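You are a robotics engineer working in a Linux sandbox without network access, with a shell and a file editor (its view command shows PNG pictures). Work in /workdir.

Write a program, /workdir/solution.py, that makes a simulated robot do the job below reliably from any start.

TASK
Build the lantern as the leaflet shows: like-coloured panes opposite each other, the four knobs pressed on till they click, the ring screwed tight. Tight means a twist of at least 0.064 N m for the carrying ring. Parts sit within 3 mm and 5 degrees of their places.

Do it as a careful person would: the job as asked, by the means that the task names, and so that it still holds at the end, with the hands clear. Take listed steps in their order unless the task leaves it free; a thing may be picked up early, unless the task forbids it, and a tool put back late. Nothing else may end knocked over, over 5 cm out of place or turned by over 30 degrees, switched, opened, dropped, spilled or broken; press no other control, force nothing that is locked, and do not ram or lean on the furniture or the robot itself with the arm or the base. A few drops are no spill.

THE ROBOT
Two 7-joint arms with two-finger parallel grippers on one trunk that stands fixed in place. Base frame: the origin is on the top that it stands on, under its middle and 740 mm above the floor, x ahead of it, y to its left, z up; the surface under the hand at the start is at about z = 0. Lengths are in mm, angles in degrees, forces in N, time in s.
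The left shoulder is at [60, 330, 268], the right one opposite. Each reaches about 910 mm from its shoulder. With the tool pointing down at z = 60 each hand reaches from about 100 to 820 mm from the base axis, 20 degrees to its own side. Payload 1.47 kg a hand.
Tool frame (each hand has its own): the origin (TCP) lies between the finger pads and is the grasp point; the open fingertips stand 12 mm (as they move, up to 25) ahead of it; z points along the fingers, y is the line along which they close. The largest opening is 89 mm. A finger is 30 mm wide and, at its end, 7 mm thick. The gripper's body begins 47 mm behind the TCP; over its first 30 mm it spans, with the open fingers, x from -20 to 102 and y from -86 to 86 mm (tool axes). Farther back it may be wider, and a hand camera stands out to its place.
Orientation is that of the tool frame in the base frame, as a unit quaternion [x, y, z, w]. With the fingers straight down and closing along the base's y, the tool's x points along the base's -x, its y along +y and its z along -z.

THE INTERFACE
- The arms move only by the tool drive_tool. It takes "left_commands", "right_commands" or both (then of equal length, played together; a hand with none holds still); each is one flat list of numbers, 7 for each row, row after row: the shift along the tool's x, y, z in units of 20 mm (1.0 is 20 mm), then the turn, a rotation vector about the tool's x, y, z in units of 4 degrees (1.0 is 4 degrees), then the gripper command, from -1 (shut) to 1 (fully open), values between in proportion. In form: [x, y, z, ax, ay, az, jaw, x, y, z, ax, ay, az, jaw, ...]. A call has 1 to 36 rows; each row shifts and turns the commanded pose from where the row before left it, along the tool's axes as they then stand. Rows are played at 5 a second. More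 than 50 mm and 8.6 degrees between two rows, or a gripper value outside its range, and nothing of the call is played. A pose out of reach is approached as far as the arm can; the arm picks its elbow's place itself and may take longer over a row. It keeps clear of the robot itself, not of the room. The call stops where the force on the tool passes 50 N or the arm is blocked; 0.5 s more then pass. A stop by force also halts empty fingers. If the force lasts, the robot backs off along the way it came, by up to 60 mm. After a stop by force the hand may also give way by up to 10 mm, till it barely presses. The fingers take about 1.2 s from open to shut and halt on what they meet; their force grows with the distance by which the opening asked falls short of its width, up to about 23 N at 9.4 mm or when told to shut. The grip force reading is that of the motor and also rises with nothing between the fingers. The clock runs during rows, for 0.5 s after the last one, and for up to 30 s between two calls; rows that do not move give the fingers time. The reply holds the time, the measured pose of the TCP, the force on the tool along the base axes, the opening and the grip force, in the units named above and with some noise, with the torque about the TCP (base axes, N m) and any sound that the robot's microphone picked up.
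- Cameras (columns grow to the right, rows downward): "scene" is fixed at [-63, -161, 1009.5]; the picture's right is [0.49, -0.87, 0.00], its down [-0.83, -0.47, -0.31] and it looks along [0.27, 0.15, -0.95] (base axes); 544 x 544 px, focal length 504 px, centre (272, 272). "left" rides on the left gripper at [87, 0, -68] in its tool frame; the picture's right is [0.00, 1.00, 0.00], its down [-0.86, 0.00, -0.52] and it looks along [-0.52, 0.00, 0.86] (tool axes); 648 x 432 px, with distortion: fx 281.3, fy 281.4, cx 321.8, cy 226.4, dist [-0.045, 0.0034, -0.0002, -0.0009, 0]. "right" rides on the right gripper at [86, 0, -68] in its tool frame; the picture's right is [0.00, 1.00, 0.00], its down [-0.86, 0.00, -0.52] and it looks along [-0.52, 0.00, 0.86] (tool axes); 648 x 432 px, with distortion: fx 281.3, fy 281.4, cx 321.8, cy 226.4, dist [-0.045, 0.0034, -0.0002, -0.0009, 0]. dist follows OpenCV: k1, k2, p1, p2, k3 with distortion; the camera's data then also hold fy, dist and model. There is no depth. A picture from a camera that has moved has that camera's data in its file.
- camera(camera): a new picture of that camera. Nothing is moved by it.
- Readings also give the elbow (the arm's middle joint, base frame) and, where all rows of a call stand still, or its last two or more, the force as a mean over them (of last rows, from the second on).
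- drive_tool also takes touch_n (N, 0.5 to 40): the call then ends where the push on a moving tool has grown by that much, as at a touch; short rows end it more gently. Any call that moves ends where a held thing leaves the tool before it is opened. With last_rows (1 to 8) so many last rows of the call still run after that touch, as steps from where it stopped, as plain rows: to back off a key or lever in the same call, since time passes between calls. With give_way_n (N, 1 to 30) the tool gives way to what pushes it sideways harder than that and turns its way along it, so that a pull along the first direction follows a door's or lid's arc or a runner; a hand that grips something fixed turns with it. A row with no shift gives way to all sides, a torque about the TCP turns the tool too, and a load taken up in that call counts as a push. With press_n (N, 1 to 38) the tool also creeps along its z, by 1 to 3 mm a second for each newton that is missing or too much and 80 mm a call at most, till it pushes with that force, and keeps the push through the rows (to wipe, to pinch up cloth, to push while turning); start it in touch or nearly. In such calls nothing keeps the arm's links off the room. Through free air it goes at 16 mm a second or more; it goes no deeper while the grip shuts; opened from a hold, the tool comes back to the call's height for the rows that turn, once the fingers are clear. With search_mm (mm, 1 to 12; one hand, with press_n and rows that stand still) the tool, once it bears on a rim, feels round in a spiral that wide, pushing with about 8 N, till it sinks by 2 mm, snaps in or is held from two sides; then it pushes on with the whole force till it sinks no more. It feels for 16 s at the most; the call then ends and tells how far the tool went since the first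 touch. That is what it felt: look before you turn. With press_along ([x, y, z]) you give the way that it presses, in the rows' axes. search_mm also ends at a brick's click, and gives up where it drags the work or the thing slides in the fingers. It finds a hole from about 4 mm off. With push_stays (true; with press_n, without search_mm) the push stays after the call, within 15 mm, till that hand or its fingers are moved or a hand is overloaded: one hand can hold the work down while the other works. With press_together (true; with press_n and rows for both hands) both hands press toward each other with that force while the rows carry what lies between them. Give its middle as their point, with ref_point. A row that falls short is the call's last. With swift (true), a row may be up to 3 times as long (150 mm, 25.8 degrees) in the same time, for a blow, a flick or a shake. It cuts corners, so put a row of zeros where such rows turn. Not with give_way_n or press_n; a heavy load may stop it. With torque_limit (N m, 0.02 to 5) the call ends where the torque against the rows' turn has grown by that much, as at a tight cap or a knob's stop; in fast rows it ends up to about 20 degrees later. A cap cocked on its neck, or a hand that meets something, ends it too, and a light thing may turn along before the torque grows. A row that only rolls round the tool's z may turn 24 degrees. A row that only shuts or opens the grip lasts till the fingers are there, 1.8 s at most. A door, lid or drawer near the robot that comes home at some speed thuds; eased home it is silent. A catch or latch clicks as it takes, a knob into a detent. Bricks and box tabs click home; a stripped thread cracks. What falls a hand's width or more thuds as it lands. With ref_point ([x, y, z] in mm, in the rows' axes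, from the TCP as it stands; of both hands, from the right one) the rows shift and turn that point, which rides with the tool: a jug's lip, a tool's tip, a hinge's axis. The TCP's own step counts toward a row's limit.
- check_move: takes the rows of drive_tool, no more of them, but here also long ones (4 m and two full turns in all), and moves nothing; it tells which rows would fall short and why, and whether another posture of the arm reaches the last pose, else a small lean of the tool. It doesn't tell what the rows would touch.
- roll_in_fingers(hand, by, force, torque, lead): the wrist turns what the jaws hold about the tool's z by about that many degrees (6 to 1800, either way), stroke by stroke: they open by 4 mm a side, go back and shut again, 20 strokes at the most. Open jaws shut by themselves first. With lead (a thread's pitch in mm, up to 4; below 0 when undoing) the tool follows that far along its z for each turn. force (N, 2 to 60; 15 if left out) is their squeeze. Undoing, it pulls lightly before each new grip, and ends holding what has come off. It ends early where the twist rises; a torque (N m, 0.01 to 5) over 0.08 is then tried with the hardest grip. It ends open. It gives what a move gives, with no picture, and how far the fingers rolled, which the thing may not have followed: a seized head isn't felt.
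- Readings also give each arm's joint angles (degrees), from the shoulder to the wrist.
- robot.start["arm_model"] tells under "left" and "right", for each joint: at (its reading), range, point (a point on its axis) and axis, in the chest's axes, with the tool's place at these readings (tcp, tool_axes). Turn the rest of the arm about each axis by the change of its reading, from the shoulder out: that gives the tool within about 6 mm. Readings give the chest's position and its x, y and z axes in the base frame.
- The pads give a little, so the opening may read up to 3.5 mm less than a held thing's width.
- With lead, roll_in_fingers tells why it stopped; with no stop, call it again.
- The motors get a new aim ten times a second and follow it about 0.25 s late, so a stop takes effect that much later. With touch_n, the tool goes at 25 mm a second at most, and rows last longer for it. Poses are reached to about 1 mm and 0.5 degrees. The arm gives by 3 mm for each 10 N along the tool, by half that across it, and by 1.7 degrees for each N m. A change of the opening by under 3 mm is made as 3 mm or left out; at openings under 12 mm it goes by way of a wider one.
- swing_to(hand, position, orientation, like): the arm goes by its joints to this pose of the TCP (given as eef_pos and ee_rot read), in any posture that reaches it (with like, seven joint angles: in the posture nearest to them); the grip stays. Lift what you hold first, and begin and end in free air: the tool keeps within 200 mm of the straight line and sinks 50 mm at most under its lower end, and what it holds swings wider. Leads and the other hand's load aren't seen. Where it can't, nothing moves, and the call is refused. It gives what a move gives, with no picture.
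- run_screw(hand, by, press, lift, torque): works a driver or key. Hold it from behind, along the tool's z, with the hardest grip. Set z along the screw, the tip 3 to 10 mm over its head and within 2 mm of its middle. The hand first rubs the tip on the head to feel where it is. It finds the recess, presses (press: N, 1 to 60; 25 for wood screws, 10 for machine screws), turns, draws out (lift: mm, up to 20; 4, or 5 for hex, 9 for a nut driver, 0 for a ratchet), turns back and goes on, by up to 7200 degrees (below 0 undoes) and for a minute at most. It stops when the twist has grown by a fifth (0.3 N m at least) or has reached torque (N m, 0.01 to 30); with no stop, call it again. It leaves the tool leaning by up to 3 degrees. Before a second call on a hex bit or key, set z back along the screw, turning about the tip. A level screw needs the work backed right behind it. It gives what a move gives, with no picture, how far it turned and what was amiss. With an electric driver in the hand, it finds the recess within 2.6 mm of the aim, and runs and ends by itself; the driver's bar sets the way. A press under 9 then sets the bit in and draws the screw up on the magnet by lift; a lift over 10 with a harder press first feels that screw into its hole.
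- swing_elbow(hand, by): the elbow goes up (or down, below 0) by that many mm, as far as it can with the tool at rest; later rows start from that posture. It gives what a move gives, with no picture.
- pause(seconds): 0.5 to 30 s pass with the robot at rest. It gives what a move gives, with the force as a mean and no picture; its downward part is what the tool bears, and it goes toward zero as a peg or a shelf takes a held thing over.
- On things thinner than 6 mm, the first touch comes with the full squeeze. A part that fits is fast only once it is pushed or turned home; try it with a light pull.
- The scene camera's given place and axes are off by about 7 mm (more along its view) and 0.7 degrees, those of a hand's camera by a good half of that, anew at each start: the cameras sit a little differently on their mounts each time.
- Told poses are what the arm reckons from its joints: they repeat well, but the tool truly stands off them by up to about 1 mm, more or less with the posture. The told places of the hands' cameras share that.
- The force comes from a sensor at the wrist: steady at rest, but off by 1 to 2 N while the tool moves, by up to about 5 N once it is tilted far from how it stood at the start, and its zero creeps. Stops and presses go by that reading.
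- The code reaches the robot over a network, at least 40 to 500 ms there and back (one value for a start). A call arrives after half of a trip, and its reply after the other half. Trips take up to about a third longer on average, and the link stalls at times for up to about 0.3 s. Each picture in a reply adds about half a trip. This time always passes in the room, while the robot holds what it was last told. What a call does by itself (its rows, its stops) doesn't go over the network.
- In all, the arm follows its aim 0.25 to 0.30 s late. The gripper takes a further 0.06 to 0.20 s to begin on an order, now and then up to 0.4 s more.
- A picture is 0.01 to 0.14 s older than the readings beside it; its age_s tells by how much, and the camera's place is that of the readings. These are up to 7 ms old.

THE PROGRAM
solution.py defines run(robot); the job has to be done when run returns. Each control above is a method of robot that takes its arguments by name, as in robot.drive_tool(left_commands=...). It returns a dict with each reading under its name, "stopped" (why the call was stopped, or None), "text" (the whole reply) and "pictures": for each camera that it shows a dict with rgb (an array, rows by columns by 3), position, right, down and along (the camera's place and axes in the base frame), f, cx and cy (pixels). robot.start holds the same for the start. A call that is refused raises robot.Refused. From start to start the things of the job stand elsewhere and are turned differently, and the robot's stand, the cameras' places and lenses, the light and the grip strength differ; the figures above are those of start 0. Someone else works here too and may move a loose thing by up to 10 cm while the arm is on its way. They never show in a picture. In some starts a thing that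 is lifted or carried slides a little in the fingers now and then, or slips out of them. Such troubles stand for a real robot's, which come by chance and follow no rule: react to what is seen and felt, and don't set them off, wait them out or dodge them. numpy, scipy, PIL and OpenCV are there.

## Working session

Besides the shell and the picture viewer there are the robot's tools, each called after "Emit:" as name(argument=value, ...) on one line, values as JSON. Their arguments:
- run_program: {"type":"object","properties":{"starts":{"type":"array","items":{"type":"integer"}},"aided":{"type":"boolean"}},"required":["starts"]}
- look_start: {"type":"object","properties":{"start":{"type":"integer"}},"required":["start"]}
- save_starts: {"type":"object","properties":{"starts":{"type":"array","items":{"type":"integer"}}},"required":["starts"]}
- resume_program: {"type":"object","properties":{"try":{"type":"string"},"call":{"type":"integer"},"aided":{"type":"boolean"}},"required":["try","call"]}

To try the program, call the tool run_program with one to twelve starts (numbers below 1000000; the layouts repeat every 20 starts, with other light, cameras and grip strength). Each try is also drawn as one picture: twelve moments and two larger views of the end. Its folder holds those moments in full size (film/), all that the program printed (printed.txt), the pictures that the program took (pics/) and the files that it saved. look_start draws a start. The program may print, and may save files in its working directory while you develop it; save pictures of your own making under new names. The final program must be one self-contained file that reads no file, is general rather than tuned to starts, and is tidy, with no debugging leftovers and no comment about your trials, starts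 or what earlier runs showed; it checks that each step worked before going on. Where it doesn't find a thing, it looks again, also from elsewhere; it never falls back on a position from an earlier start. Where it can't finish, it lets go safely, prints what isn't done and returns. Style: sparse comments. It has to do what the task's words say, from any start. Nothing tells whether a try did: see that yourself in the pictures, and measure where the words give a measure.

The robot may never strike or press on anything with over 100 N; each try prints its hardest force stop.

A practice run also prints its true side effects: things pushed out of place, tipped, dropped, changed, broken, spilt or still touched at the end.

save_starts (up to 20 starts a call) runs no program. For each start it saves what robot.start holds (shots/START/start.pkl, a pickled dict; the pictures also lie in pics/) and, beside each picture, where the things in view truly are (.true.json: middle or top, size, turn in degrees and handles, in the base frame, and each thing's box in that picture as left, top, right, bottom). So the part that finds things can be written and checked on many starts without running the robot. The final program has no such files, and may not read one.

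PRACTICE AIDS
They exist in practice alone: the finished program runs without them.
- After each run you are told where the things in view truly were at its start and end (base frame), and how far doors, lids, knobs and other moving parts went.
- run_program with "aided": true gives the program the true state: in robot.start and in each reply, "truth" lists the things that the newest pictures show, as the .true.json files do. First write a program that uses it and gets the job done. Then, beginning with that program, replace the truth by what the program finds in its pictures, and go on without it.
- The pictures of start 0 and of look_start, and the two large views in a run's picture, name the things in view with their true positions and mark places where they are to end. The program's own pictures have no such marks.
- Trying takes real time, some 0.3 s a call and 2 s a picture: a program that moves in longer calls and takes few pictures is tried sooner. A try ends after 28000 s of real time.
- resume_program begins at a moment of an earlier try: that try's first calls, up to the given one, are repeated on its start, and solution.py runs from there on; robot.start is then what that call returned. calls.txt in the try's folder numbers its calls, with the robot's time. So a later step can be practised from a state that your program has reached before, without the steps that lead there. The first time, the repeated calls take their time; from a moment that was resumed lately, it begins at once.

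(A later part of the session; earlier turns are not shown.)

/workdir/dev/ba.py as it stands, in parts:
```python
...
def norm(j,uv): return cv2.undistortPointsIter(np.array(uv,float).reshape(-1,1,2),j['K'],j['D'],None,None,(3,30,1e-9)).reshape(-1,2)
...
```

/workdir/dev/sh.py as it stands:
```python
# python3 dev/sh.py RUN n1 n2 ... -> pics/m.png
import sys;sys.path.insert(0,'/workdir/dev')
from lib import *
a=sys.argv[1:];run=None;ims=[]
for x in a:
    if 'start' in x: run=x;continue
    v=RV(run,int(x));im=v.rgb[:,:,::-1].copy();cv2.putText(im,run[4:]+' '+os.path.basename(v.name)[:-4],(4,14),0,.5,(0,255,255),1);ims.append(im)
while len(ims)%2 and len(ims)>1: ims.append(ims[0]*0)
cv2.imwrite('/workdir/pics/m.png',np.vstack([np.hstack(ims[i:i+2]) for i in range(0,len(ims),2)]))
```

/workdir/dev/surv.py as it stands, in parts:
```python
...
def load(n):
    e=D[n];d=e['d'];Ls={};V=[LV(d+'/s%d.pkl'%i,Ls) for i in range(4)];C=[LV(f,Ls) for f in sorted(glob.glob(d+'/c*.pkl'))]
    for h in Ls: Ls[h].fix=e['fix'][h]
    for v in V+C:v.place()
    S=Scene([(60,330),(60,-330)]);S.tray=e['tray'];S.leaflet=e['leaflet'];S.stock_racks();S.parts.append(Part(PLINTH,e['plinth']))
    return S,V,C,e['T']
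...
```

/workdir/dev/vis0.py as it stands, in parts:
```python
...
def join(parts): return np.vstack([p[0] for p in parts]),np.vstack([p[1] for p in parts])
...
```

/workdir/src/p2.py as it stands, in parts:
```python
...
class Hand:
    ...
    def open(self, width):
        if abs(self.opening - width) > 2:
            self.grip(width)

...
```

Emit:
run_program(starts=[70,3,16,51,1], aided=true)

```text
start 70: the program crashed; ended at 25 s after 14 calls; force stops 0; side effects: none; picture: runs/020_start70/film.png
truly, at the start (base frame, mm): lantern plinth middle [196.0, 47.0, 32.0], turned -13.0 degrees; copper oil burner middle [355.0, 123.0, 28.0], turned -112.0 degrees; grooved post middle [401.0, 416.0, 78.0], turned -90.0 degrees; red jali pane middle [371.0, -67.0, 63.0], turned 0.0 degrees; grooved post middle [401.0, 366.0, 78.0], turned -90.0 degrees; green jali pane middle [371.0, -167.0, 63.0], turned 0.0 degrees; grooved post middle [401.0, 316.0, 78.0], turned -90.0 degrees; red jali pane middle [371.0, -117.0, 63.0], turned 0.0 degrees; grooved post middle [401.0, 266.0, 78.0], turned -90.0 degrees; green jali pane middle [371.0, -217.0, 63.0], turned 0.0 degrees; domed lantern roof middle [281.0, 346.0, 53.0], turned -90.0 degrees; acorn knob middle [279.0, -98.0, 20.0], turned -39.0 degrees; acorn knob middle [231.0, -98.0, 20.0], turned 178.0 degrees; acorn knob middle [192.0, -123.0, 8.0], turned 61.0 degrees; acorn knob middle [271.0, -130.0, 20.0], turned 115.0 degrees; carrying ring middle [343.0, 217.0, 18.0], turned -62.0 degrees
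truly, at the end (base frame, mm): lantern plinth middle [116.0, 82.0, 22.0], turned -15.0 degrees; copper oil burner middle [355.0, 123.0, 28.0], turned -112.0 degrees; grooved post middle [401.0, 416.0, 78.0], turned -90.0 degrees; red jali pane middle [371.0, -67.0, 63.0], turned 0.0 degrees; grooved post middle [401.0, 366.0, 78.0], turned -90.0 degrees; green jali pane middle [371.0, -167.0, 63.0], turned 0.0 degrees; grooved post middle [401.0, 316.0, 78.0], turned -90.0 degrees; red jali pane middle [371.0, -117.0, 63.0], turned 0.0 degrees; grooved post middle [401.0, 266.0, 78.0], turned -90.0 degrees; green jali pane middle [371.0, -217.0, 63.0], turned 0.0 degrees; domed lantern roof middle [281.0, 346.0, 53.0], turned -90.0 degrees; acorn knob middle [279.0, -98.0, 20.0], turned -39.0 degrees; acorn knob middle [231.0, -98.0, 20.0], turned 178.0 degrees; acorn knob middle [192.0, -123.0, 8.0], turned 61.0 degrees; acorn knob middle [271.0, -130.0, 20.0], turned 115.0 degrees; carrying ring middle [343.0, 217.0, 18.0], turned -62.0 degrees
Traceback (most recent call last):
  File "solution.py", line 2139, in run
    route = J.approach(J.routes_to(part, grasps))
  File "solution.py", line 1426, in approach
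    raise Failed('no hand can get there')
<run_path>.Failed: no hand can get there

start 3: the program ran to its end; ended at 189 s after 128 calls; force stops 0; side effects: none; picture: runs/020_start3/film.png
truly, at the start (base frame, mm): lantern plinth middle [194.0, -71.0, 31.0], turned -177.0 degrees; copper oil burner middle [341.0, 179.0, 28.0], turned 150.0 degrees; grooved post middle [401.0, 416.0, 78.0], turned -90.0 degrees; red jali pane middle [371.0, -72.0, 62.0], turned 0.0 degrees; grooved post middle [401.0, 366.0, 78.0], turned -90.0 degrees; green jali pane middle [372.0, -172.0, 62.0], turned 0.0 degrees; grooved post middle [401.0, 316.0, 78.0], turned -90.0 degrees; red jali pane middle [371.0, -122.0, 62.0], turned 0.0 degrees; grooved post middle [401.0, 266.0, 78.0], turned -90.0 degrees; green jali pane middle [372.0, -222.0, 62.0], turned 0.0 degrees; domed lantern roof middle [281.0, 346.0, 53.0], turned -90.0 degrees; acorn knob middle [305.0, -236.0, 20.0], turned -100.0 degrees; acorn knob middle [195.0, 147.0, 8.0], turned 88.0 degrees; acorn knob middle [406.0, -250.0, 20.0], turned -94.0 degrees; acorn knob middle [188.0, 116.0, 8.0], turned 122.0 degrees; carrying ring middle [434.0, 115.0, 18.0], turned 74.0 degrees
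truly, at the end (base frame, mm): lantern plinth middle [193.0, -76.0, 31.0], turned -177.0 degrees; grooved post middle [401.0, 416.0, 78.0], turned -90.0 degrees; red jali pane middle [371.0, -73.0, 62.0], turned 0.0 degrees; grooved post middle [401.0, 366.0, 78.0], turned -90.0 degrees; green jali pane middle [372.0, -172.0, 62.0], turned 0.0 degrees; grooved post middle [401.0, 316.0, 78.0], turned -90.0 degrees; red jali pane middle [371.0, -123.0, 62.0], turned 0.0 degrees; green jali pane middle [372.0, -222.0, 62.0], turned 0.0 degrees; domed lantern roof middle [281.0, 346.0, 53.0], turned -90.0 degrees; acorn knob middle [306.0, -236.0, 20.0], turned -100.0 degrees; acorn knob middle [195.0, 147.0, 8.0], turned 88.0 degrees; acorn knob middle [406.0, -250.0, 20.0], turned -94.0 degrees; acorn knob middle [188.0, 116.0, 8.0], turned 122.0 degrees; carrying ring middle [434.0, 115.0, 18.0], turned 75.0 degrees; lantern set board middle [332.0, 96.0, 16.0], turned -90.0 degrees

start 16: the program ran to its end; ended at 232 s after 134 calls; force stops 0; side effects: none; picture: runs/020_start16/film.png
truly, at the start (base frame, mm): lantern plinth middle [153.0, 186.0, 31.0], turned 102.0 degrees; copper oil burner middle [282.0, 244.0, 28.0], turned 118.0 degrees; grooved post middle [356.0, 413.0, 78.0], turned -88.0 degrees; red jali pane middle [343.0, -71.0, 63.0], turned 2.0 degrees; grooved post middle [358.0, 363.0, 78.0], turned -88.0 degrees; green jali pane middle [347.0, -171.0, 63.0], turned 2.0 degrees; grooved post middle [359.0, 313.0, 78.0], turned -88.0 degrees; red jali pane middle [345.0, -121.0, 63.0], turned 2.0 degrees; grooved post middle [361.0, 263.0, 78.0], turned -88.0 degrees; green jali pane middle [349.0, -221.0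, 63.0], turned 2.0 degrees; domed lantern roof middle [238.0, 338.0, 53.0], turned -88.0 degrees; acorn knob middle [226.0, -298.0, 8.0], turned -39.0 degrees; carrying ring middle [338.0, 59.0, 18.0], turned 146.0 degrees; jali lantern leaflet middle [558.0, 43.0, 133.0], turned -93.0 degrees; lantern set board middle [297.0, 90.0, 16.0], turned -88.0 degrees
truly, at the end (base frame, mm): lantern plinth middle [150.0, 185.0, 31.0], turned 102.0 degrees; copper oil burner middle [282.0, 244.0, 28.0], turned 118.0 degrees; red jali pane middle [343.0, -71.0, 63.0], turned 2.0 degrees; grooved post middle [358.0, 363.0, 78.0], turned -88.0 degrees; green jali pane middle [347.0, -171.0, 63.0], turned 2.0 degrees; grooved post middle [359.0, 313.0, 78.0], turned -88.0 degrees; red jali pane middle [345.0, -121.0, 63.0], turned 2.0 degrees; grooved post middle [361.0, 263.0, 78.0], turned -88.0 degrees; green jali pane middle [349.0, -221.0, 63.0], turned 2.0 degrees; domed lantern roof middle [238.0, 338.0, 53.0], turned -88.0 degrees; acorn knob middle [163.0, 41.0, 8.0], turned -129.0 degrees; acorn knob middle [168.0, -51.0, 8.0], turned 130.0 degrees; carrying ring middle [338.0, 59.0, 18.0], turned 146.0 degrees; lantern set board middle [297.0, 90.0, 16.0], turned -88.0 degrees; jali lantern leaflet middle [558.0, 43.0, 133.0], turned -93.0 degrees

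start 51: the program ran to its end; ended at 228 s after 128 calls; force stops 0; side effects: none; picture: runs/020_start51/film.png
truly, at the start (base frame, mm): lantern plinth middle [253.0, 33.0, 34.0], turned 12.0 degrees; copper oil burner middle [323.0, 154.0, 28.0], turned 146.0 degrees; grooved post middle [401.0, 416.0, 78.0], turned -90.0 degrees; red jali pane middle [371.0, -67.0, 63.0], turned 0.0 degrees; grooved post middle [401.0, 366.0, 78.0], turned -90.0 degrees; green jali pane middle [371.0, -167.0, 63.0], turned 0.0 degrees; grooved post middle [401.0, 316.0, 78.0], turned -90.0 degrees; red jali pane middle [371.0, -117.0, 63.0], turned 0.0 degrees; grooved post middle [401.0, 266.0, 78.0], turned -90.0 degrees; green jali pane middle [371.0, -217.0, 63.0], turned 0.0 degrees; domed lantern roof middle [281.0, 346.0, 53.0], turned -90.0 degrees; acorn knob middle [215.0, -159.0, 20.0], turned 162.0 degrees; acorn knob middle [309.0, -274.0, 11.0], turned -59.0 degrees; acorn knob middle [196.0, -233.0, 8.0], turned 158.0 degrees; acorn knob middle [439.0, -284.0, 8.0], turned 64.0 degrees; carrying ring middle [404.0, -26.0, 18.0], turned -109.0 degrees
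truly, at the end (base frame, mm): lantern plinth middle [252.0, 31.0, 34.0], turned 12.0 degrees; copper oil burner middle [323.0, 154.0, 28.0], turned 146.0 degrees; grooved post middle [401.0, 416.0, 78.0], turned -90.0 degrees; red jali pane middle [371.0, -67.0, 63.0], turned 0.0 degrees; grooved post middle [401.0, 366.0, 78.0], turned -90.0 degrees; green jali pane middle [371.0, -167.0, 63.0], turned 0.0 degrees; grooved post middle [401.0, 316.0, 78.0], turned -90.0 degrees; red jali pane middle [371.0, -117.0, 63.0], turned 0.0 degrees; grooved post middle [401.0, 266.0, 78.0], turned -90.0 degrees; green jali pane middle [371.0, -217.0, 63.0], turned 0.0 degrees; domed lantern roof middle [281.0, 346.0, 53.0], turned -90.0 degrees; acorn knob middle [215.0, -159.0, 20.0], turned 162.0 degrees; acorn knob middle [310.0, -275.0, 11.0], turned -45.0 degrees; acorn knob middle [196.0, -233.0, 8.0], turned 158.0 degrees; acorn knob middle [439.0, -284.0, 8.0], turned 64.0 degrees; carrying ring middle [404.0, -26.0, 18.0], turned -109.0 degrees

start 1: the program ran to its end; ended at 190 s after 128 calls; force stops 0; side effects: none; picture: runs/020_start1/film.png
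truly, at the start (base frame, mm): lantern plinth middle [226.0, 157.0, 34.0], turned 46.0 degrees; copper oil burner middle [398.0, 159.0, 28.0], turned -170.0 degrees; grooved post middle [393.0, 470.0, 78.0], turned -89.0 degrees; red jali pane middle [372.0, -14.0, 63.0], turned 1.0 degrees; grooved post middle [394.0, 420.0, 78.0], turned -89.0 degrees; green jali pane middle [374.0, -114.0, 63.0], turned 1.0 degrees; grooved post middle [395.0, 370.0, 78.0], turned -89.0 degrees; red jali pane middle [373.0, -64.0, 63.0], turned 1.0 degrees; grooved post middle [396.0, 320.0, 78.0], turned -89.0 degrees; green jali pane middle [375.0, -164.0, 63.0], turned 1.0 degrees; domed lantern roof middle [274.0, 398.0, 53.0], turned -89.0 degrees; acorn knob middle [285.0, -111.0, 20.0], turned 146.0 degrees; acorn knob middle [249.0, -13.0, 20.0], turned 153.0 degrees; acorn knob middle [303.0, 14.0, 20.0], turned -160.0 degrees; acorn knob middle [298.0, -226.0, 8.0], turned -47.0 degrees; carrying ring middle [339.0, 303.0, 18.0], turned -147.0 degrees
truly, at the end (base frame, mm): lantern plinth middle [224.0, 158.0, 34.0], turned 46.0 degrees; copper oil burner middle [398.0, 159.0, 28.0], turned -170.0 degrees; grooved post middle [393.0, 470.0, 78.0], turned -89.0 degrees; red jali pane middle [372.0, -14.0, 63.0], turned 1.0 degrees; grooved post middle [394.0, 420.0, 78.0], turned -89.0 degrees; green jali pane middle [374.0, -114.0, 63.0], turned 1.0 degrees; grooved post middle [395.0, 370.0, 78.0], turned -89.0 degrees; red jali pane middle [373.0, -64.0, 63.0], turned 1.0 degrees; grooved post middle [396.0, 320.0, 78.0], turned -89.0 degrees; green jali pane middle [375.0, -164.0, 63.0], turned 1.0 degrees; domed lantern roof middle [274.0, 398.0, 53.0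], turned -89.0 degrees; acorn knob middle [285.0, -111.0, 20.0], turned 146.0 degrees; acorn knob middle [249.0, -13.0, 20.0], turned 153.0 degrees; acorn knob middle [303.0, 14.0, 20.0], turned -160.0 degrees; carrying ring middle [339.0, 303.0, 18.0], turned -147.0 degrees; lantern set board middle [329.0, 149.0, 16.0], turned -89.0 degrees
```

```bash
cd /workdir; for s in 70 3 16 51 1; do echo == $s; grep RES runs/020_start$s/log.txt; done
```

```text
== 70
RES rel 15 deeper 0 tilt 8 touch -4.8 op 0.0 F0 0.0 SLIP 0/0.0
== 3
RES rel 15 deeper 0 tilt 8 touch -1.6 op 40.3 F0 0.3 HELD -9/40.3 -12/40.3 -12/40.3 -12/40.3 -12/40.3 -12/40.3 -12/40.3 -12/40.3 -12/40.3
RES rel 105 deeper 0 tilt 8 touch -1.2 op 40.3 F0 1.1 HELD -8/40.3 -13/40.3 -13/40.3 -12/40.3 -13/40.3 -13/40.3 -12/40.3 -13/40.3 -12/40.3
RES rel 45 deeper 0.8 tilt 8 touch -1.5 op 40.3 F0 0.3 HELD -10/40.3 -12/40.3 -13/40.3 -13/40.3 -13/40.3 -13/40.3 -13/40.3 -13/40.3 -13/40.3
RES rel 75 deeper 0.8 tilt 8 touch -1.3 op 40.3 F0 1.4 HELD -9/40.3 -13/40.3 -13/40.3 -13/40.3 -13/40.3 -13/40.3 -13/40.3 -13/40.3 -13/40.3
RES rel 165 deeper 1.5 tilt 9 touch -1.4 op 40.3 F0 2.6 HELD -10/40.3 -12/40.3 -13/40.3 -12/40.3 -13/40.3 -13/40.3 -13/40.3 -13/40.3 -13/40.3
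RES rel 0 deeper 0.8 tilt 9 touch -1.1 op 41.9 F0 0.7 HELD -11/41.9 -13/41.9 -13/41.9 -12/41.9 -12/41.9 -12/41.9 -13/41.9 -12/41.9 -13/41.9
== 16
RES rel 15 deeper 0 tilt 7 touch -1.8 op 40.5 F0 0.6 HELD -12/40.5 -13/40.5 -13/40.5 -12/40.5 -12/40.5 -12/40.5 -13/40.5 -12/40.5 -12/40.5
RES rel 105 deeper 0 tilt 7 touch -1.2 op 40.5 F0 0.6 HELD -12/40.5 -13/40.5 -12/40.5 -12/40.5 -12/40.5 -12/40.5 -12/40.5 -12/40.5 -13/40.5
RES rel 45 deeper 0.8 tilt 7 touch -1.6 op 40.5 F0 0.6 HELD -12/40.5 -12/40.5 -12/40.5 -13/40.5 -12/40.5 -12/40.5 -12/40.5 -12/40.5 -12/40.5
RES rel 75 deeper 0.8 tilt 7 touch -1.8 op 40.5 F0 1.2 HELD -13/40.5 -13/40.5 -12/40.5 -12/40.5 -13/40.5 -12/40.5 -12/40.5 -12/40.5 -12/40.5
RES rel 165 deeper 1.5 tilt 7 touch -1.9 op 40.5 F0 4.3 HELD -8/40.5 -13/40.5 -12/40.5 -12/40.5 -12/40.5 -13/40.5 -13/40.5 -12/40.5 -12/40.5
RES rel 0 deeper 0.8 tilt 7 touch -2.1 op 42.0 F0 0.6 HELD -12/42.0 -12/42.0 -13/42.0 -13/42.0 -12/42.0 -12/42.0 -12/42.0 -12/42.0 -12/42.0
== 51
RES rel 15 deeper 0 tilt 0 touch -1.8 op 40.5 F0 -0.1 HELD -9/40.5 -13/40.5 -13/40.5 -13/40.5 -13/40.5 -13/40.5 -13/40.5 -13/40.5 -13/40.5
RES rel 105 deeper 0 tilt 0 touch -1.6 op 40.5 F0 0.4 HELD -9/40.5 -13/40.5 -13/40.5 -13/40.5 -13/40.5 -13/40.5 -13/40.5 -13/40.5 -13/40.5
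RES rel 45 deeper 0.8 tilt 0 touch -1.6 op 40.5 F0 0.0 HELD -10/40.5 -13/40.5 -12/40.5 -13/40.5 -13/40.5 -13/40.5 -13/40.5 -13/40.5 -13/40.5
RES rel 75 deeper 0.8 tilt 0 touch -1.5 op 40.5 F0 1.1 HELD -10/40.5 -13/40.5 -13/40.5 -13/40.5 -13/40.5 -13/40.5 -13/40.5 -13/40.5 -13/40.5
RES rel 165 deeper 1.5 tilt 0 touch -1.5 op 40.5 F0 0.6 HELD -8/40.5 -13/40.5 -13/40.5 -13/40.5 -13/40.5 -13/40.5 -13/40.5 -13/40.5 -13/40.5
RES rel 0 deeper 0.8 tilt 0 touch -1.4 op 42.0 F0 0.3 HELD -6/42.0 -13/42.0 -13/42.0 -13/42.0 -13/42.0 -12/42.0 -13/42.0 -13/42.0 -13/42.0
== 1
RES rel 15 deeper 0 tilt 0 touch -1.9 op 40.4 F0 -0.1 HELD -7/40.4 -13/40.4 -13/40.4 -13/40.4 -13/40.4 -13/40.4 -13/40.4 -13/40.4 -13/40.4
RES rel 105 deeper 0 tilt 0 touch -1.7 op 40.4 F0 -0.3 HELD -8/40.4 -13/40.4 -13/40.4 -13/40.4 -13/40.4 -13/40.4 -13/40.4 -13/40.4 -13/40.4
RES rel 45 deeper 0.8 tilt 0 touch -1.5 op 40.4 F0 0.2 HELD -9/40.4 -13/40.4 -13/40.4 -13/40.4 -13/40.4 -13/40.4 -13/40.4 -13/40.4 -13/40.4
RES rel 75 deeper 0.8 tilt 0 touch -1.6 op 40.4 F0 0.3 HELD -6/40.4 -13/40.4 -13/40.4 -13/40.4 -13/40.4 -13/40.4 -13/40.4 -13/40.4 -13/40.4
RES rel 165 deeper 1.5 tilt 0 touch -1.4 op 40.4 F0 2.0 HELD -4/40.4 -13/40.4 -12/40.4 -13/40.4 -13/40.4 -13/40.4 -13/40.4 -13/40.4 -13/40.4
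RES rel 0 deeper 0.8 tilt 0 touch -1.6 op 42.0 F0 1.2 HELD -4/42.0 -13/42.0 -14/42.0 -13/42.0 -13/42.0 -13/42.0 -13/42.0 -13/42.0 -13/42.0
```

```bash
cd /workdir; cut -c1-230 runs/020_start70/log.txt; cat runs/020_start70/calls.txt
```

```text
 route right cost 0.4 (190.3 47.0 72.6 | yaw -178.0 tilt 172.0 dir -0) [  75.  -16.    0.  130.   -9.   64. -103.]
    3.2 l [250.9 540.  399.8] e [ 0.9  0.  -0.2] F [ 0.1  0.1 -0.1] Tz -0.01 op 88.8 {'swing': [-17.0, -38.0, -19.0, 120.0, -11.0, 97.0, -153.0]}
    5.8 r [190.8  46.9 252.2] e [ 0.5 -0.1 -0.3] F [0.2 0.  0. ] Tz 0.0 op 88.8 {'swing': [75.0, -16.0, 0.0, 130.0, -9.0, 64.0, -103.0]}
    8.8 r [190.7  47.  252.3] e [ 0.4  0.  -0.2] F [ 0.2 -0.1 -0.1] Tz 0.0 op 50.8 
   10.9 r [190.1  46.5 122.5] e [-0.2 -0.5 -0.1] F [0.1 0.1 0.1] Tz 0.0 op 50.8 
   12.3 r [190.6  46.9  82.9] e [ 0.3 -0.1  0.3] F [0.  0.3 0.1] Tz -0.01 op 50.8 
   15.2 r [190.4  46.7  67.8] e [ 0.1 -0.3  0.2] F [-0.2  0.2  0. ] Tz 0.0 op 50.8 {'touch_n': 2}
   16.6 r [190.3  46.5  70.6] e [ 0.  -0.5  0.4] F [0.  0.2 0. ] Tz -0.01 op 50.8 
   18.5 r [190.3  46.4  70.5] e [ 0.  -0.6  0.3] F [0.  0.1 0. ] Tz -0.01 op 0.0 
   19.6 r [190.3  46.4  70.5] e [ 0.  -0.6  0.3] F [-0.1  0.   0. ] Tz 0.0 op 0.0 
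   21.0 r [190.7  46.4  74.9] e [ 0.4 -0.6  0.7] F [ 0.2 -0.1  0. ] Tz -0.01 op 0.0 
RES rel 15 deeper 0 tilt 8 touch -4.8 op 0.0 F0 0.0 SLIP 0/0.0
   22.9 r [190.7  46.4  74.6] e [ 0.4 -0.6  0.4] F [ 0.1 -0.1  0. ] Tz 0.0 op 58.4 
   24.3 r [190.8  47.2 130.4] e [0.5 0.2 0.2] F [-0.2  0.1 -0.3] Tz -0.01 op 58.4 
  pic 001_
1 3.2 s swing_to
2 5.8 s swing_to
3 6.2 s check_move
4 8.8 s drive_tool
5 10.9 s drive_tool
6 12.3 s drive_tool
7 15.2 s drive_tool
8 16.6 s drive_tool
9 18.5 s drive_tool
10 19.6 s drive_tool
11 21.0 s drive_tool
12 22.9 s drive_tool
13 24.3 s drive_tool
14 24.7 s camera
```

View /workdir/runs/020_start70/film.png

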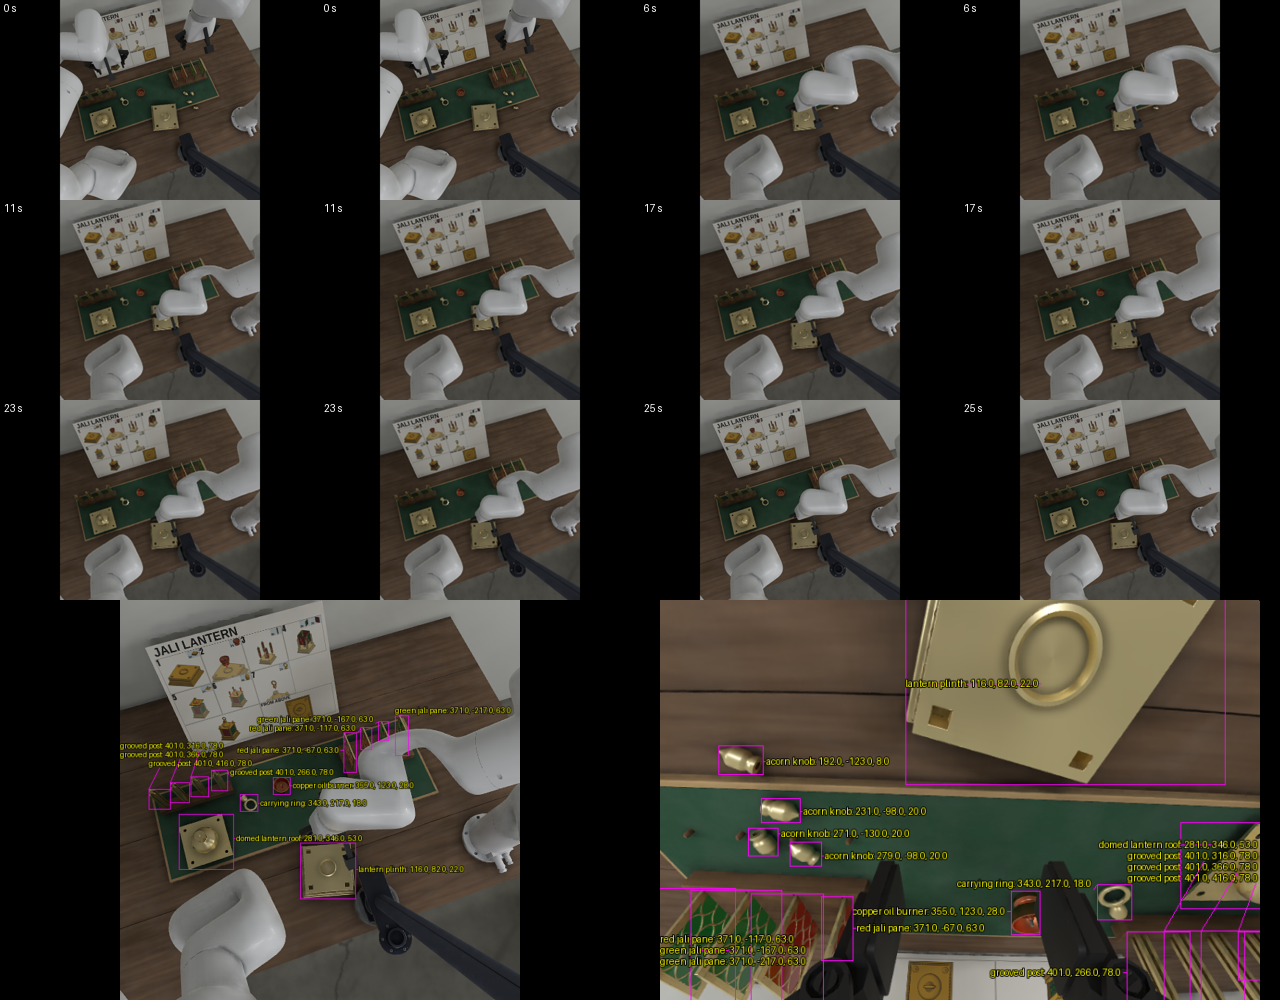

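```bash
cd /workdir; cat > dev/mover.py <<'E'
import pickle,glob,sys,numpy as np
for d in sorted(glob.glob('runs/%s_*'%(sys.argv[1] if len(sys.argv)>1 else '0*'))):
    known={};out=[];n=0;tl=0
    for f in sorted(glob.glob(d+'/*.pkl')):
        try: r=pickle.load(open(f,'rb'))
        except Exception: continue
        if not isinstance(r,dict) or not r.get('truth'): continue
        n+=1;tl=r.get('state',r).get('time',0)
        for t in r['truth']:
            c=np.array(t['centre']);L=known.setdefault(t['name'],[])
            if L and min(np.linalg.norm(c-k) for k in L)>8 and c[2]<45 and (len(L)>=(4 if 'knob' in t['name'] else 1)) and 'pane' not in t['name'] and 'post' not in t['name']:
                k=min(L,key=lambda k:np.linalg.norm(c-k));out.append('%s %s %s->%s'%(f.split('/')[-1][:-4],t['name'].split()[-1],k.astype(int),c.astype(int)))
            if not L or min(np.linalg.norm(c-k) for k in L)>8: L.append(c)
    if n: print(d,n,'%.0fs'%tl,'; '.join(out[:7]))
E
python3 dev/mover.py | cut -c1-420
```

```text
runs/003_start0 10 0s 
runs/005_start11 20 94s 
runs/005_start12 20 82s 
runs/005_start18 20 85s 
runs/005_start6 20 102s 
runs/006_start12 46 234s burner_pre burner [417  96  88]->[417  97  28]
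runs/007_start20 10 11s 
runs/007_start21 10 11s 
runs/007_start22 10 9s 
runs/007_start23 10 11s 
runs/007_start24 10 9s 
runs/007_start25 10 11s 
runs/007_start26 10 11s 
runs/007_start27 10 10s 
runs/007_start28 10 12s 
runs/007_start29 10 9s 
runs/008_start30 10 10s 
runs/008_start31 10 11s 
runs/008_start32 10 9s 
runs/008_start34 10 10s 
runs/008_start35 10 8s 
runs/008_start36 10 11s 
runs/008_start38 10 9s 
runs/008_start39 10 9s 
runs/009_start12 5 281s 
runs/010_start12 10 259s 
runs/011_start12 18 424s r_held2 ring [ 457 -133   14]->[ 461 -135   42]; r_loose ring [ 457 -133   14]->[327 -15  18]
runs/013_start41 37 335s 024_plinth_down plinth [226 157  34]->[288 148  34]
runs/013_start46 75 627s 024_plinth_down plinth [266 114  34]->[301 135  34]
runs/014_start42 54 481s 024_plinth_down plinth [189 138  34]->[250 118  34]
runs/014_start45 27 201s 024_plinth_down plinth [238  -8  34]->[298   1  34]
runs/014_start47 132 1149s 024_plinth_down plinth [241  86  34]->[295  28  34]; 054_view burner [488 229  19]->[290 180  30]; 118_view knob [ 268 -127   20]->[271 201  20]; 129_grab_knob knob [ 193 -186    8]->[ 124 -189    8]
runs/014_start49 33 277s 
runs/014_start51 59 903s 027_grab_plinth knob [ 215 -159   20]->[410  81  20]; 030_plinth_down plinth [253  33  34]->[292  35  34]
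runs/014_start54 33 323s 024_plinth_down plinth [168  66  34]->[241  39  34]
runs/015_start47 7 1118s 
runs/016_start47 25 1376s 
runs/017_start42 13 442s 
runs/018_start60 22 88s 
runs/018_start61 22 92s 
runs/018_start62 22 93s 
runs/018_start63 19 68s 
runs/018_start64 22 96s 
runs/018_start65 61 693s 032_plinth_down plinth [238  -8  34]->[320 -16  34]; 036_view burner [421 190  19]->[190  19  30]
runs/018_start66 22 85s 
runs/018_start67 97 1284s 024_plinth_down plinth [241  86  34]->[296  29  34]; 028_view burner [488 229  19]->[288 181  30]; 059_view knob [ 268 -127   20]->[270 200  20]
runs/018_start68 72 1102s 024_plinth_down plinth [221 -78  34]->[280 -63  34]; 028_view burner [421  44  19]->[274  59  31]; 060_view knob [ 255 -209   20]->[191  80  20]
runs/018_start69 51 779s 024_plinth_down plinth [238  41  34]->[258  41  34]
runs/018_start70 82 845s 034_grab_plinth burner [355 123  28]->[409 161  28]; 047_view plinth [196  47  32]->[188  47  31]; 071_view plinth [188  47  31]->[179  52  30]
runs/018_start71 22 88s 
runs/019_start1 1 46s 
runs/019_start10 1 48s 
runs/019_start16 1 54s 
runs/019_start23 1 57s 
runs/019_start3 1 48s 
runs/019_start36 1 54s 
runs/019_start51 1 56s 
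runs/019_start70 1 59s 
runs/020_start1 6 190s 
runs/020_start16 6 232s 
runs/020_start3 6 189s 
runs/020_start51 6 228s 
runs/020_start70 1 24s 
```

```bash
cd /workdir; grep -n "STEP\|FAILED\|load post\|held post" runs/018_start69/log.txt | sed -n 8,40p | cut -c1-150; n=$(grep -n "probe" runs/018_start69/log.txt | awk -F: '{print $1}' | head -40 | tr '\n' ' '); echo $n; grep -h "load post" runs/018_*/log.txt runs/017*/log.txt | cut -c1-100
```

```text
151:STEP mount burner @209
169:STEP fetch post @228
183:STEP mount post @254
187:  load post [-0.  -0.  -0.5] [-0. -0.  0.] q 0.64
188:  held post at [301.1  -0.7 144.2] tilt 0 dir 119 TRUE d [ 0.1 -0.7  0.2] tilt 0 yaw -88.0
201:STEP fetch post @271
214:STEP mount post @291
218:  load post [ 0.  -0.  13.6] [0. 0. 0.] q 0.46
219:  held post at [299.7  85.2 130.9] tilt 0 dir 142 TRUE d [ 0.7 -1.8 11.9] tilt 1 yaw -88.0
356:FAILED the post does not go into its seat
357:STEP mount post @474
364:  load post [-0.  -0.  12.2] [-0. -0. -0.] q 0.78
365:  held post at [299.3  85.9 131.8] tilt 0 dir -84 TRUE d [-0.7 -2.1 -2.2] tilt 1 yaw -88.0
386:STEP fetch post @506
399:STEP mount post @525
405:  load post [-0.   0.1 -0.1] [ 0. -0. -0.] q 0.69
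406:  held post at [216.6  -1.8 144.1] tilt 0 dir 162 TRUE d [-1.4  0.2  0.1] tilt 0 yaw -177.0
419:STEP fetch post @546
434:STEP mount post @569
438:  load post [-0.   0.1 -1.4] [ 0. -0. -0.] q 0.63
439:  held post at [213.   83.3 145.2] tilt 0 dir -170 TRUE d [-0.   0.3  1.2] tilt 1 yaw -177.0
452:STEP tidy pane @588
453:STEP fetch pane @588
466:STEP mount pane @611
483:STEP fetch pane @634
493:STEP mount pane @653
512:STEP fetch pane @678
522:STEP mount pane @697
541:STEP fetch pane @723
553:STEP mount pane @744
570:STEP tidy roof @767
571:STEP fetch roof @767
587:STEP mount roof @792
162 194 225 234 244 253 262 270 280 288 293 301 309 314 323 332 337 345 350 370 374 379 412 445 476 505 534 563 829
  load post [-0.  -0.  -1.7] [-0. -0.  0.] q 0.65
  load post [-0.   0.   0.1] [-0. -0. -0.] q 0.85
  load post [-0.   0.1 -0.8] [ 0. -0. -0.] q 0.64
  load post [-0.   0.  -0.6] [ 0. -0. -0.] q 0.71
  load post [-0.  -0.1 -1. ] [-0. -0.  0.] q 0.63
  load post [-0.   0.1 -1.9] [ 0. -0. -0.] q 0.56
  load post [-0. -0. -1.] [-0. -0.  0.] q 0.72
  load post [-0.   0.1 -0.6] [ 0. -0. -0.] q 0.72
  load post [-0.  -0.1 -0.1] [-0. -0.  0.] q 0.65
  load post [-0.   0.  -1.1] [ 0. -0. -0.] q 0.56
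  load post [-0.  -0.  -0.7] [-0. -0.  0.] q 0.70
  load post [ 0.  -0.1  0.2] [-0.  0.  0.] q 0.69
  load post [-0.  -0.  -0.5] [-0. -0.  0.] q 0.64
  load post [ 0.  -0.  13.6] [0. 0. 0.] q 0.46
  load post [-0.  -0.  12.2] [-0. -0. -0.] q 0.78
  load post [-0.   0.1 -0.1] [ 0. -0. -0.] q 0.69
  load post [-0.   0.1 -1.4] [ 0. -0. -0.] q 0.63
  load post [-0.  -0.1 -2.5] [-0. -0.  0.] q 0.56
  load post [-0.  -0.1 -1.7] [-0. -0.  0.] q 0.58
  load post [-0.   0.1 -2.7] [ 0. -0. -0.] q 0.47
  load post [-0.   0.1 -0.8] [ 0. -0. -0.] q 0.53
  load post [-0.  -0.1 -1.4] [-0. -0.  0.] q 0.45
  load post [-0.  -0.1  0. ] [-0. -0.  0.] q 0.51
  load post [-0.   0.   0.3] [ 0. -0. -0.] q 0.52
  load post [-0.  -0.1  0.5] [-0. -0.  0.] q 0.79
  load post [-0.  -0.1  0.3] [-0. -0. -0.] q 0.83
  load post [-0.   0.1 -0.4] [ 0. -0. -0.] q 0.74
  load post [-0.   0.1 -0.7] [ 0. -0. -0.] q 0.47
  load post [-0.   0.1  0.6] [ 0. -0. -0.] q 0.62
```

```bash
cd /workdir; sed -n '201,240p;350,385p' runs/018_start69/log.txt | cut -c1-190 | sed 's/stopped in row [0-9]* (left hand)://'; ls runs/018_start69/*post* | head -12; python3 dev/sh.py 018_start69 30 32 33 34
```

```text
STEP fetch post @271
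 route left cost 0.8 (341.7 263.8 115.9 | yaw 91.7 tilt 180.0 dir -95) [ 13. -38.   0. 138.   0.  79. 105.]
  276.8 l [342.5 264.3 178.2] e [ 0.8  0.5 -1.7] F [-0.5 -0.7  0.5] Tz 0.02 op 32.4 
  pic 033_grab_post
  sight post (341.2 263.2 15.8 | yaw 91.6 tilt 0.0 dir 180) matched 0.56
  racked post at [341.2 263.2  77.8] tilt 0 dir 180 TRUE d [ 0.2 -0.8 -0.2] tilt 0 yaw -88.0
  278.9 l [341.6 263.5 180.4] e [0.4 0.3 0.5] F [-0.4 -0.8  0.1] Tz 0.02 op 32.4 
  280.3 l [341.2 263.  157.9] e [ 0.  -0.2  0.4] F [ 0.2 -0.6  0.4] Tz 0.01 op 32.4 
  283.9 l [341.3 263.  116. ] e [ 0.1 -0.2  0.1] F [-0.1 -0.8  0.4] Tz 0.02 op 32.4 {'touch_n': 5}
  285.7 l [341.3 262.9 116.1] e [ 0.1 -0.3  0.2] F [-0.1 -0.7  0.6] Tz 0.02 op 13.9 
  286.9 l [341.3 262.9 116.1] e [ 0.1 -0.3  0.2] F [ 0.  -0.7  0.5] Tz 0.02 op 13.9 
  289.2 l [341.5 263.5 142.1] e [0.3 0.3 0.6] F [-0.4 -0.6 -0.1] Tz 0.01 op 13.9 
  291.0 l [341.2 263.  180.2] e [ 0.  -0.2  0.3] F [-0.6 -0.2 -1.4] Tz 0.03 op 13.9 
STEP mount post @291
 route left cost 0.4 (299.6 84.9 134.0 | yaw 91.8 tilt 180.0 dir -178) [ 46. -27.   0. 131.  -0.  76. 137.]
  294.6 l [299.6  84.7 182.7] e [-0.  -0.2  0.7] F [-0.3 -0.5 -0.8] Tz 0.01 op 13.9 
  pic 034_over_post
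  load post [ 0.  -0.  13.6] [0. 0. 0.] q 0.46
  held post at [299.7  85.2 130.9] tilt 0 dir 142 TRUE d [ 0.7 -1.8 11.9] tilt 1 yaw -88.0
  lantern [0.4 0.7 0.2] 0.0 matched 0.72 1
  296.7 l [299.9  85.9 195.7] e [-0.1  0.3  0.2] F [-0.2 -0.8 -0.8] Tz 0.0 op 13.9 
  298.9 l [299.7  84.9 167.5] e [-0.3 -0.7 -0. ] F [-0.5 -1.  -0.8] Tz 0.02 op 13.9 {'touch_n': 7}
  301.0 l [299.9  84.4 160.1] e [-0.1 -1.2  2.6] F [-1.3 -0.3  4.5] Tz 0.04 op 13.9 {'touch_n': 7}
  302.6 l [300.8  84.1 159.8] e [ 0.8 -1.5 20.3] F [-0.5 -1.2  0.6] Tz 0.02 op 13.9 {'touch_n': 7}  touch
  probe 0.0 0.0 short by 12.3 [-0.3 -0.4  1.4]
  305.2 l [301.   83.7 159.7] e [ 0.2 -0.4 -0.1] F [-1.3 -0.8  9.1] Tz 0.03 op 13.9 {'press_n': 11}
  306.8 l [300.2  85.  159.8] e [-0.6  1.3 -4.1] F [ 0.  -1.9  2.7] Tz 0.02 op 13.9 
  308.3 l [299.5  85.1 159.7] e [-0.7  0.3 -1.6] F [ 0.5 -1.2  0.8] Tz 0.03 op 13.9 
  pressed, short by 12.2
  309.7 l [299.4  85.4 167.2] e [-0.1  0.3 -0.3] F [ 0.  -0.6 -0.7] Tz 0.02 op 13.9 
  310.9 l [300.1  87.7 167.3] e [ 0.2 -0.2 -0.2] F [-0.3 -2.  -0.5] Tz 0.01 op 13.9 {'touch_n': 7}
  313.4 l [300.6  86.8 160.3] e [ 0.7 -1.1  2.8] F [-0.4 -0.8  4.2] Tz 0.01 op 13.9 {'touch_n': 7}
  315.0 l [301.1  86.7 160. ] e [ 1.2 -1.2 20.5] F [ 0.1 -1.9  0.4] Tz 0.02 op 13.9 {'touch_n': 7}  touch
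  probe 2.3 0.0 short by 12.5 [ 0.3 -1.1  1.2]
  317.6 l [301.3  86.4 159.9] e [ 0.2 -0.3 -0.1] F [-1.6 -0.9 10.1] Tz 0.02 op 13.9 {'press_n': 11}
  319.2 l [299.7  87.5 159.8] e [-1.3  1.1 -4.7] F [ 1.2 -3.4  0.1] Tz 0.02 op 13.9 
  320.6 l [299.9  87.2 159.7] e [-0.1  0.2 -0.5] F [ 0.5 -2.2  0.6] Tz 0.02 op 13.9 
  322.1 l [299.9  87.1 159.8] e [-0.1  0.2 -0.5] F [ 0.3 -2.1 -2. ] Tz 0.01 op 13.9 
  pressed, short by 12.3
  323.5 l [300.2  87.  167.5] e [ 0.3 -0.1  1. ] F [-0.5 -0.2 -1. ] Tz 0.02 op 13.9 
  probe 1.4 -4.2 short by 10.9 [ 0.9 -1.1  1.8]
  470.0 l [297.1  86.3 158.2] e [ 0.2 -1.4 -0.2] F [ 0.3 -0.3 10.2] Tz 0.02 op 13.9 {'press_n': 11}
  471.6 l [296.7  87.5 158.5] e [-0.5  1.1 -4.3] F [ 0.6 -2.3  0.8] Tz 0.03 op 13.9 
  473.1 l [296.8  87.3 158.4] e [-0.1  0.1 -0.8] F [ 0.4 -1.6  0.8] Tz 0.03 op 13.9 
  pressed, short by 10.9
  474.5 l [296.7  87.7 164. ] e [-0.1  0.4 -0.1] F [-0.3 -0.7 -0.8] Tz 0.01 op 13.9 
FAILED the post does not go into its seat
STEP mount post @474
 route left cost 0.4 (300.0 85.6 147.5 | yaw 91.8 tilt 180.0 dir 18) [ 45. -27.   0. 129.  -0.  78. 137.]
  476.0 l [299.3  85.8 194.8] e [-0.7  0.2 -0.7] F [-0.1 -0.5 -1.1] Tz 0.01 op 13.9 
  477.7 l [299.2  85.6 297.2] e [-0.4  0.7 -0.8] F [ 0.1 -0.3 -0.7] Tz 0.0 op 13.9 
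  479.3 l [300.2  85.9 311.9] e [0.2 0.3 0.4] F [-0.1 -0.8 -0.6] Tz 0.01 op 13.9 {'swing': [45.0, -27.0, 0.0, 129.0, -0.0, 78.0, 137.0]}
  482.2 l [299.6  85.6 195.2] e [-0.4 -0.  -0.3] F [-0.6 -0.6 -0.5] Tz 0.01 op 13.9 
  pic 035_over_post
  load post [-0.  -0.  12.2] [-0. -0. -0.] q 0.78
  held post at [299.3  85.9 131.8] tilt 0 dir -84 TRUE d [-0.7 -2.1 -2.2] tilt 1 yaw -88.0
  lantern [-0.8  1.4  0.3] 0.9 matched 0.69 1
  484.4 l [298.5  87.7 207.6] e [ 0.   0.1 -0.2] F [-0.4 -0.3 -0.7] Tz 0.01 op 13.9 
  486.6 l [298.9  87.4 179.2] e [ 0.4 -0.2 -0.6] F [ 0.  -0.2 -0.6] Tz 0.03 op 13.9 {'touch_n': 7}
  488.9 l [299.6  87.4 173.4] e [ 1.1 -0.2  3.6] F [-0.4 -0.2 -0.3] Tz 0.02 op 13.9 {'touch_n': 7}  touch
  probe 0.0 0.0 short by 13.6 [0.  0.1 0.4]
  490.4 l [299.   88.  180.4] e [-0.6  0.6  0.6] F [ 0.   0.  -0.6] Tz 0.01 op 13.9 
  491.6 l [297.9  90.3 181. ] e [-0.5  0.4  1.2] F [-0.2 -0.6 -1. ] Tz 0.02 op 13.9 {'touch_n': 7}
  494.0 l [298.6  89.8 174.1] e [ 0.2 -0.1  4.3] F [-0.5 -0.5  1. ] Tz 0.02 op 13.9 {'touch_n': 7}  touch
  probe 2.3 0.0 short by 14.3 [-0.1 -0.2  1.7]
  495.4 l [297.6  90.2 178.9] e [-1.   0.4  0.1] F [-0.1 -0.2 -0.9] Tz 0.01 op 13.9 
  496.7 l [298.   85.1 178.4] e [-0.6 -0.2 -0.4] F [-0.1 -0.5 -0.7] Tz 0.01 op 13.9 {'touch_n': 7}
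  498.8 l [298.4  85.6 169.6] e [-0.2  0.3 -0.2] F [ 0.2 -0.4 -0.4] Tz 0.0 op 13.9 {'touch_n': 7}
  501.1 l [298.8  85.4 158.2] e [0.2 0.1 6.4] F [ 0.2 -1.5  0.8] Tz 0.01 op 13.9 {'touch_n': 7}  touch
  probe -2.3 0.0 short by -1.6 [ 0.6 -1.2  1.5]
  502.8 l [298.4  85.7 157.9] e [-0.4  0.3 -0.3] F [-0.1 -0.4  0.8] Tz 0.02 op 32.9 
  504.6 l [297.8  86.5 182.9] e [-0.8 -0.  -0.3] F [-0.6 -0.7  0.3] Tz 0.01 op 32.9 
  506.4 l [297.5  88.2 207.7] e [-1.   0.6 -0.1] F [-0.4 -0.4  0.1] Tz 0.01 op 32.9 
  pic 036_done_post
  fitted post at [298.5  87.6  96. ] tilt 0 dir 0 TRUE d [ 0.5 -0.4  0. ] tilt 0 yaw -87.0
  verify [-1.1  2.5 -0. ] tilt 0.0 matched 0.60
runs/018_start69/030_grab_post.pkl
runs/018_start69/031_over_post.pkl
runs/018_start69/032_done_post.pkl
runs/018_start69/033_grab_post.pkl
runs/018_start69/034_over_post.pkl
runs/018_start69/035_over_post.pkl
runs/018_start69/036_done_post.pkl
runs/018_start69/037_grab_post.pkl
runs/018_start69/038_over_post.pkl
runs/018_start69/039_done_post.pkl
runs/018_start69/040_grab_post.pkl
runs/018_start69/041_over_post.pkl
```

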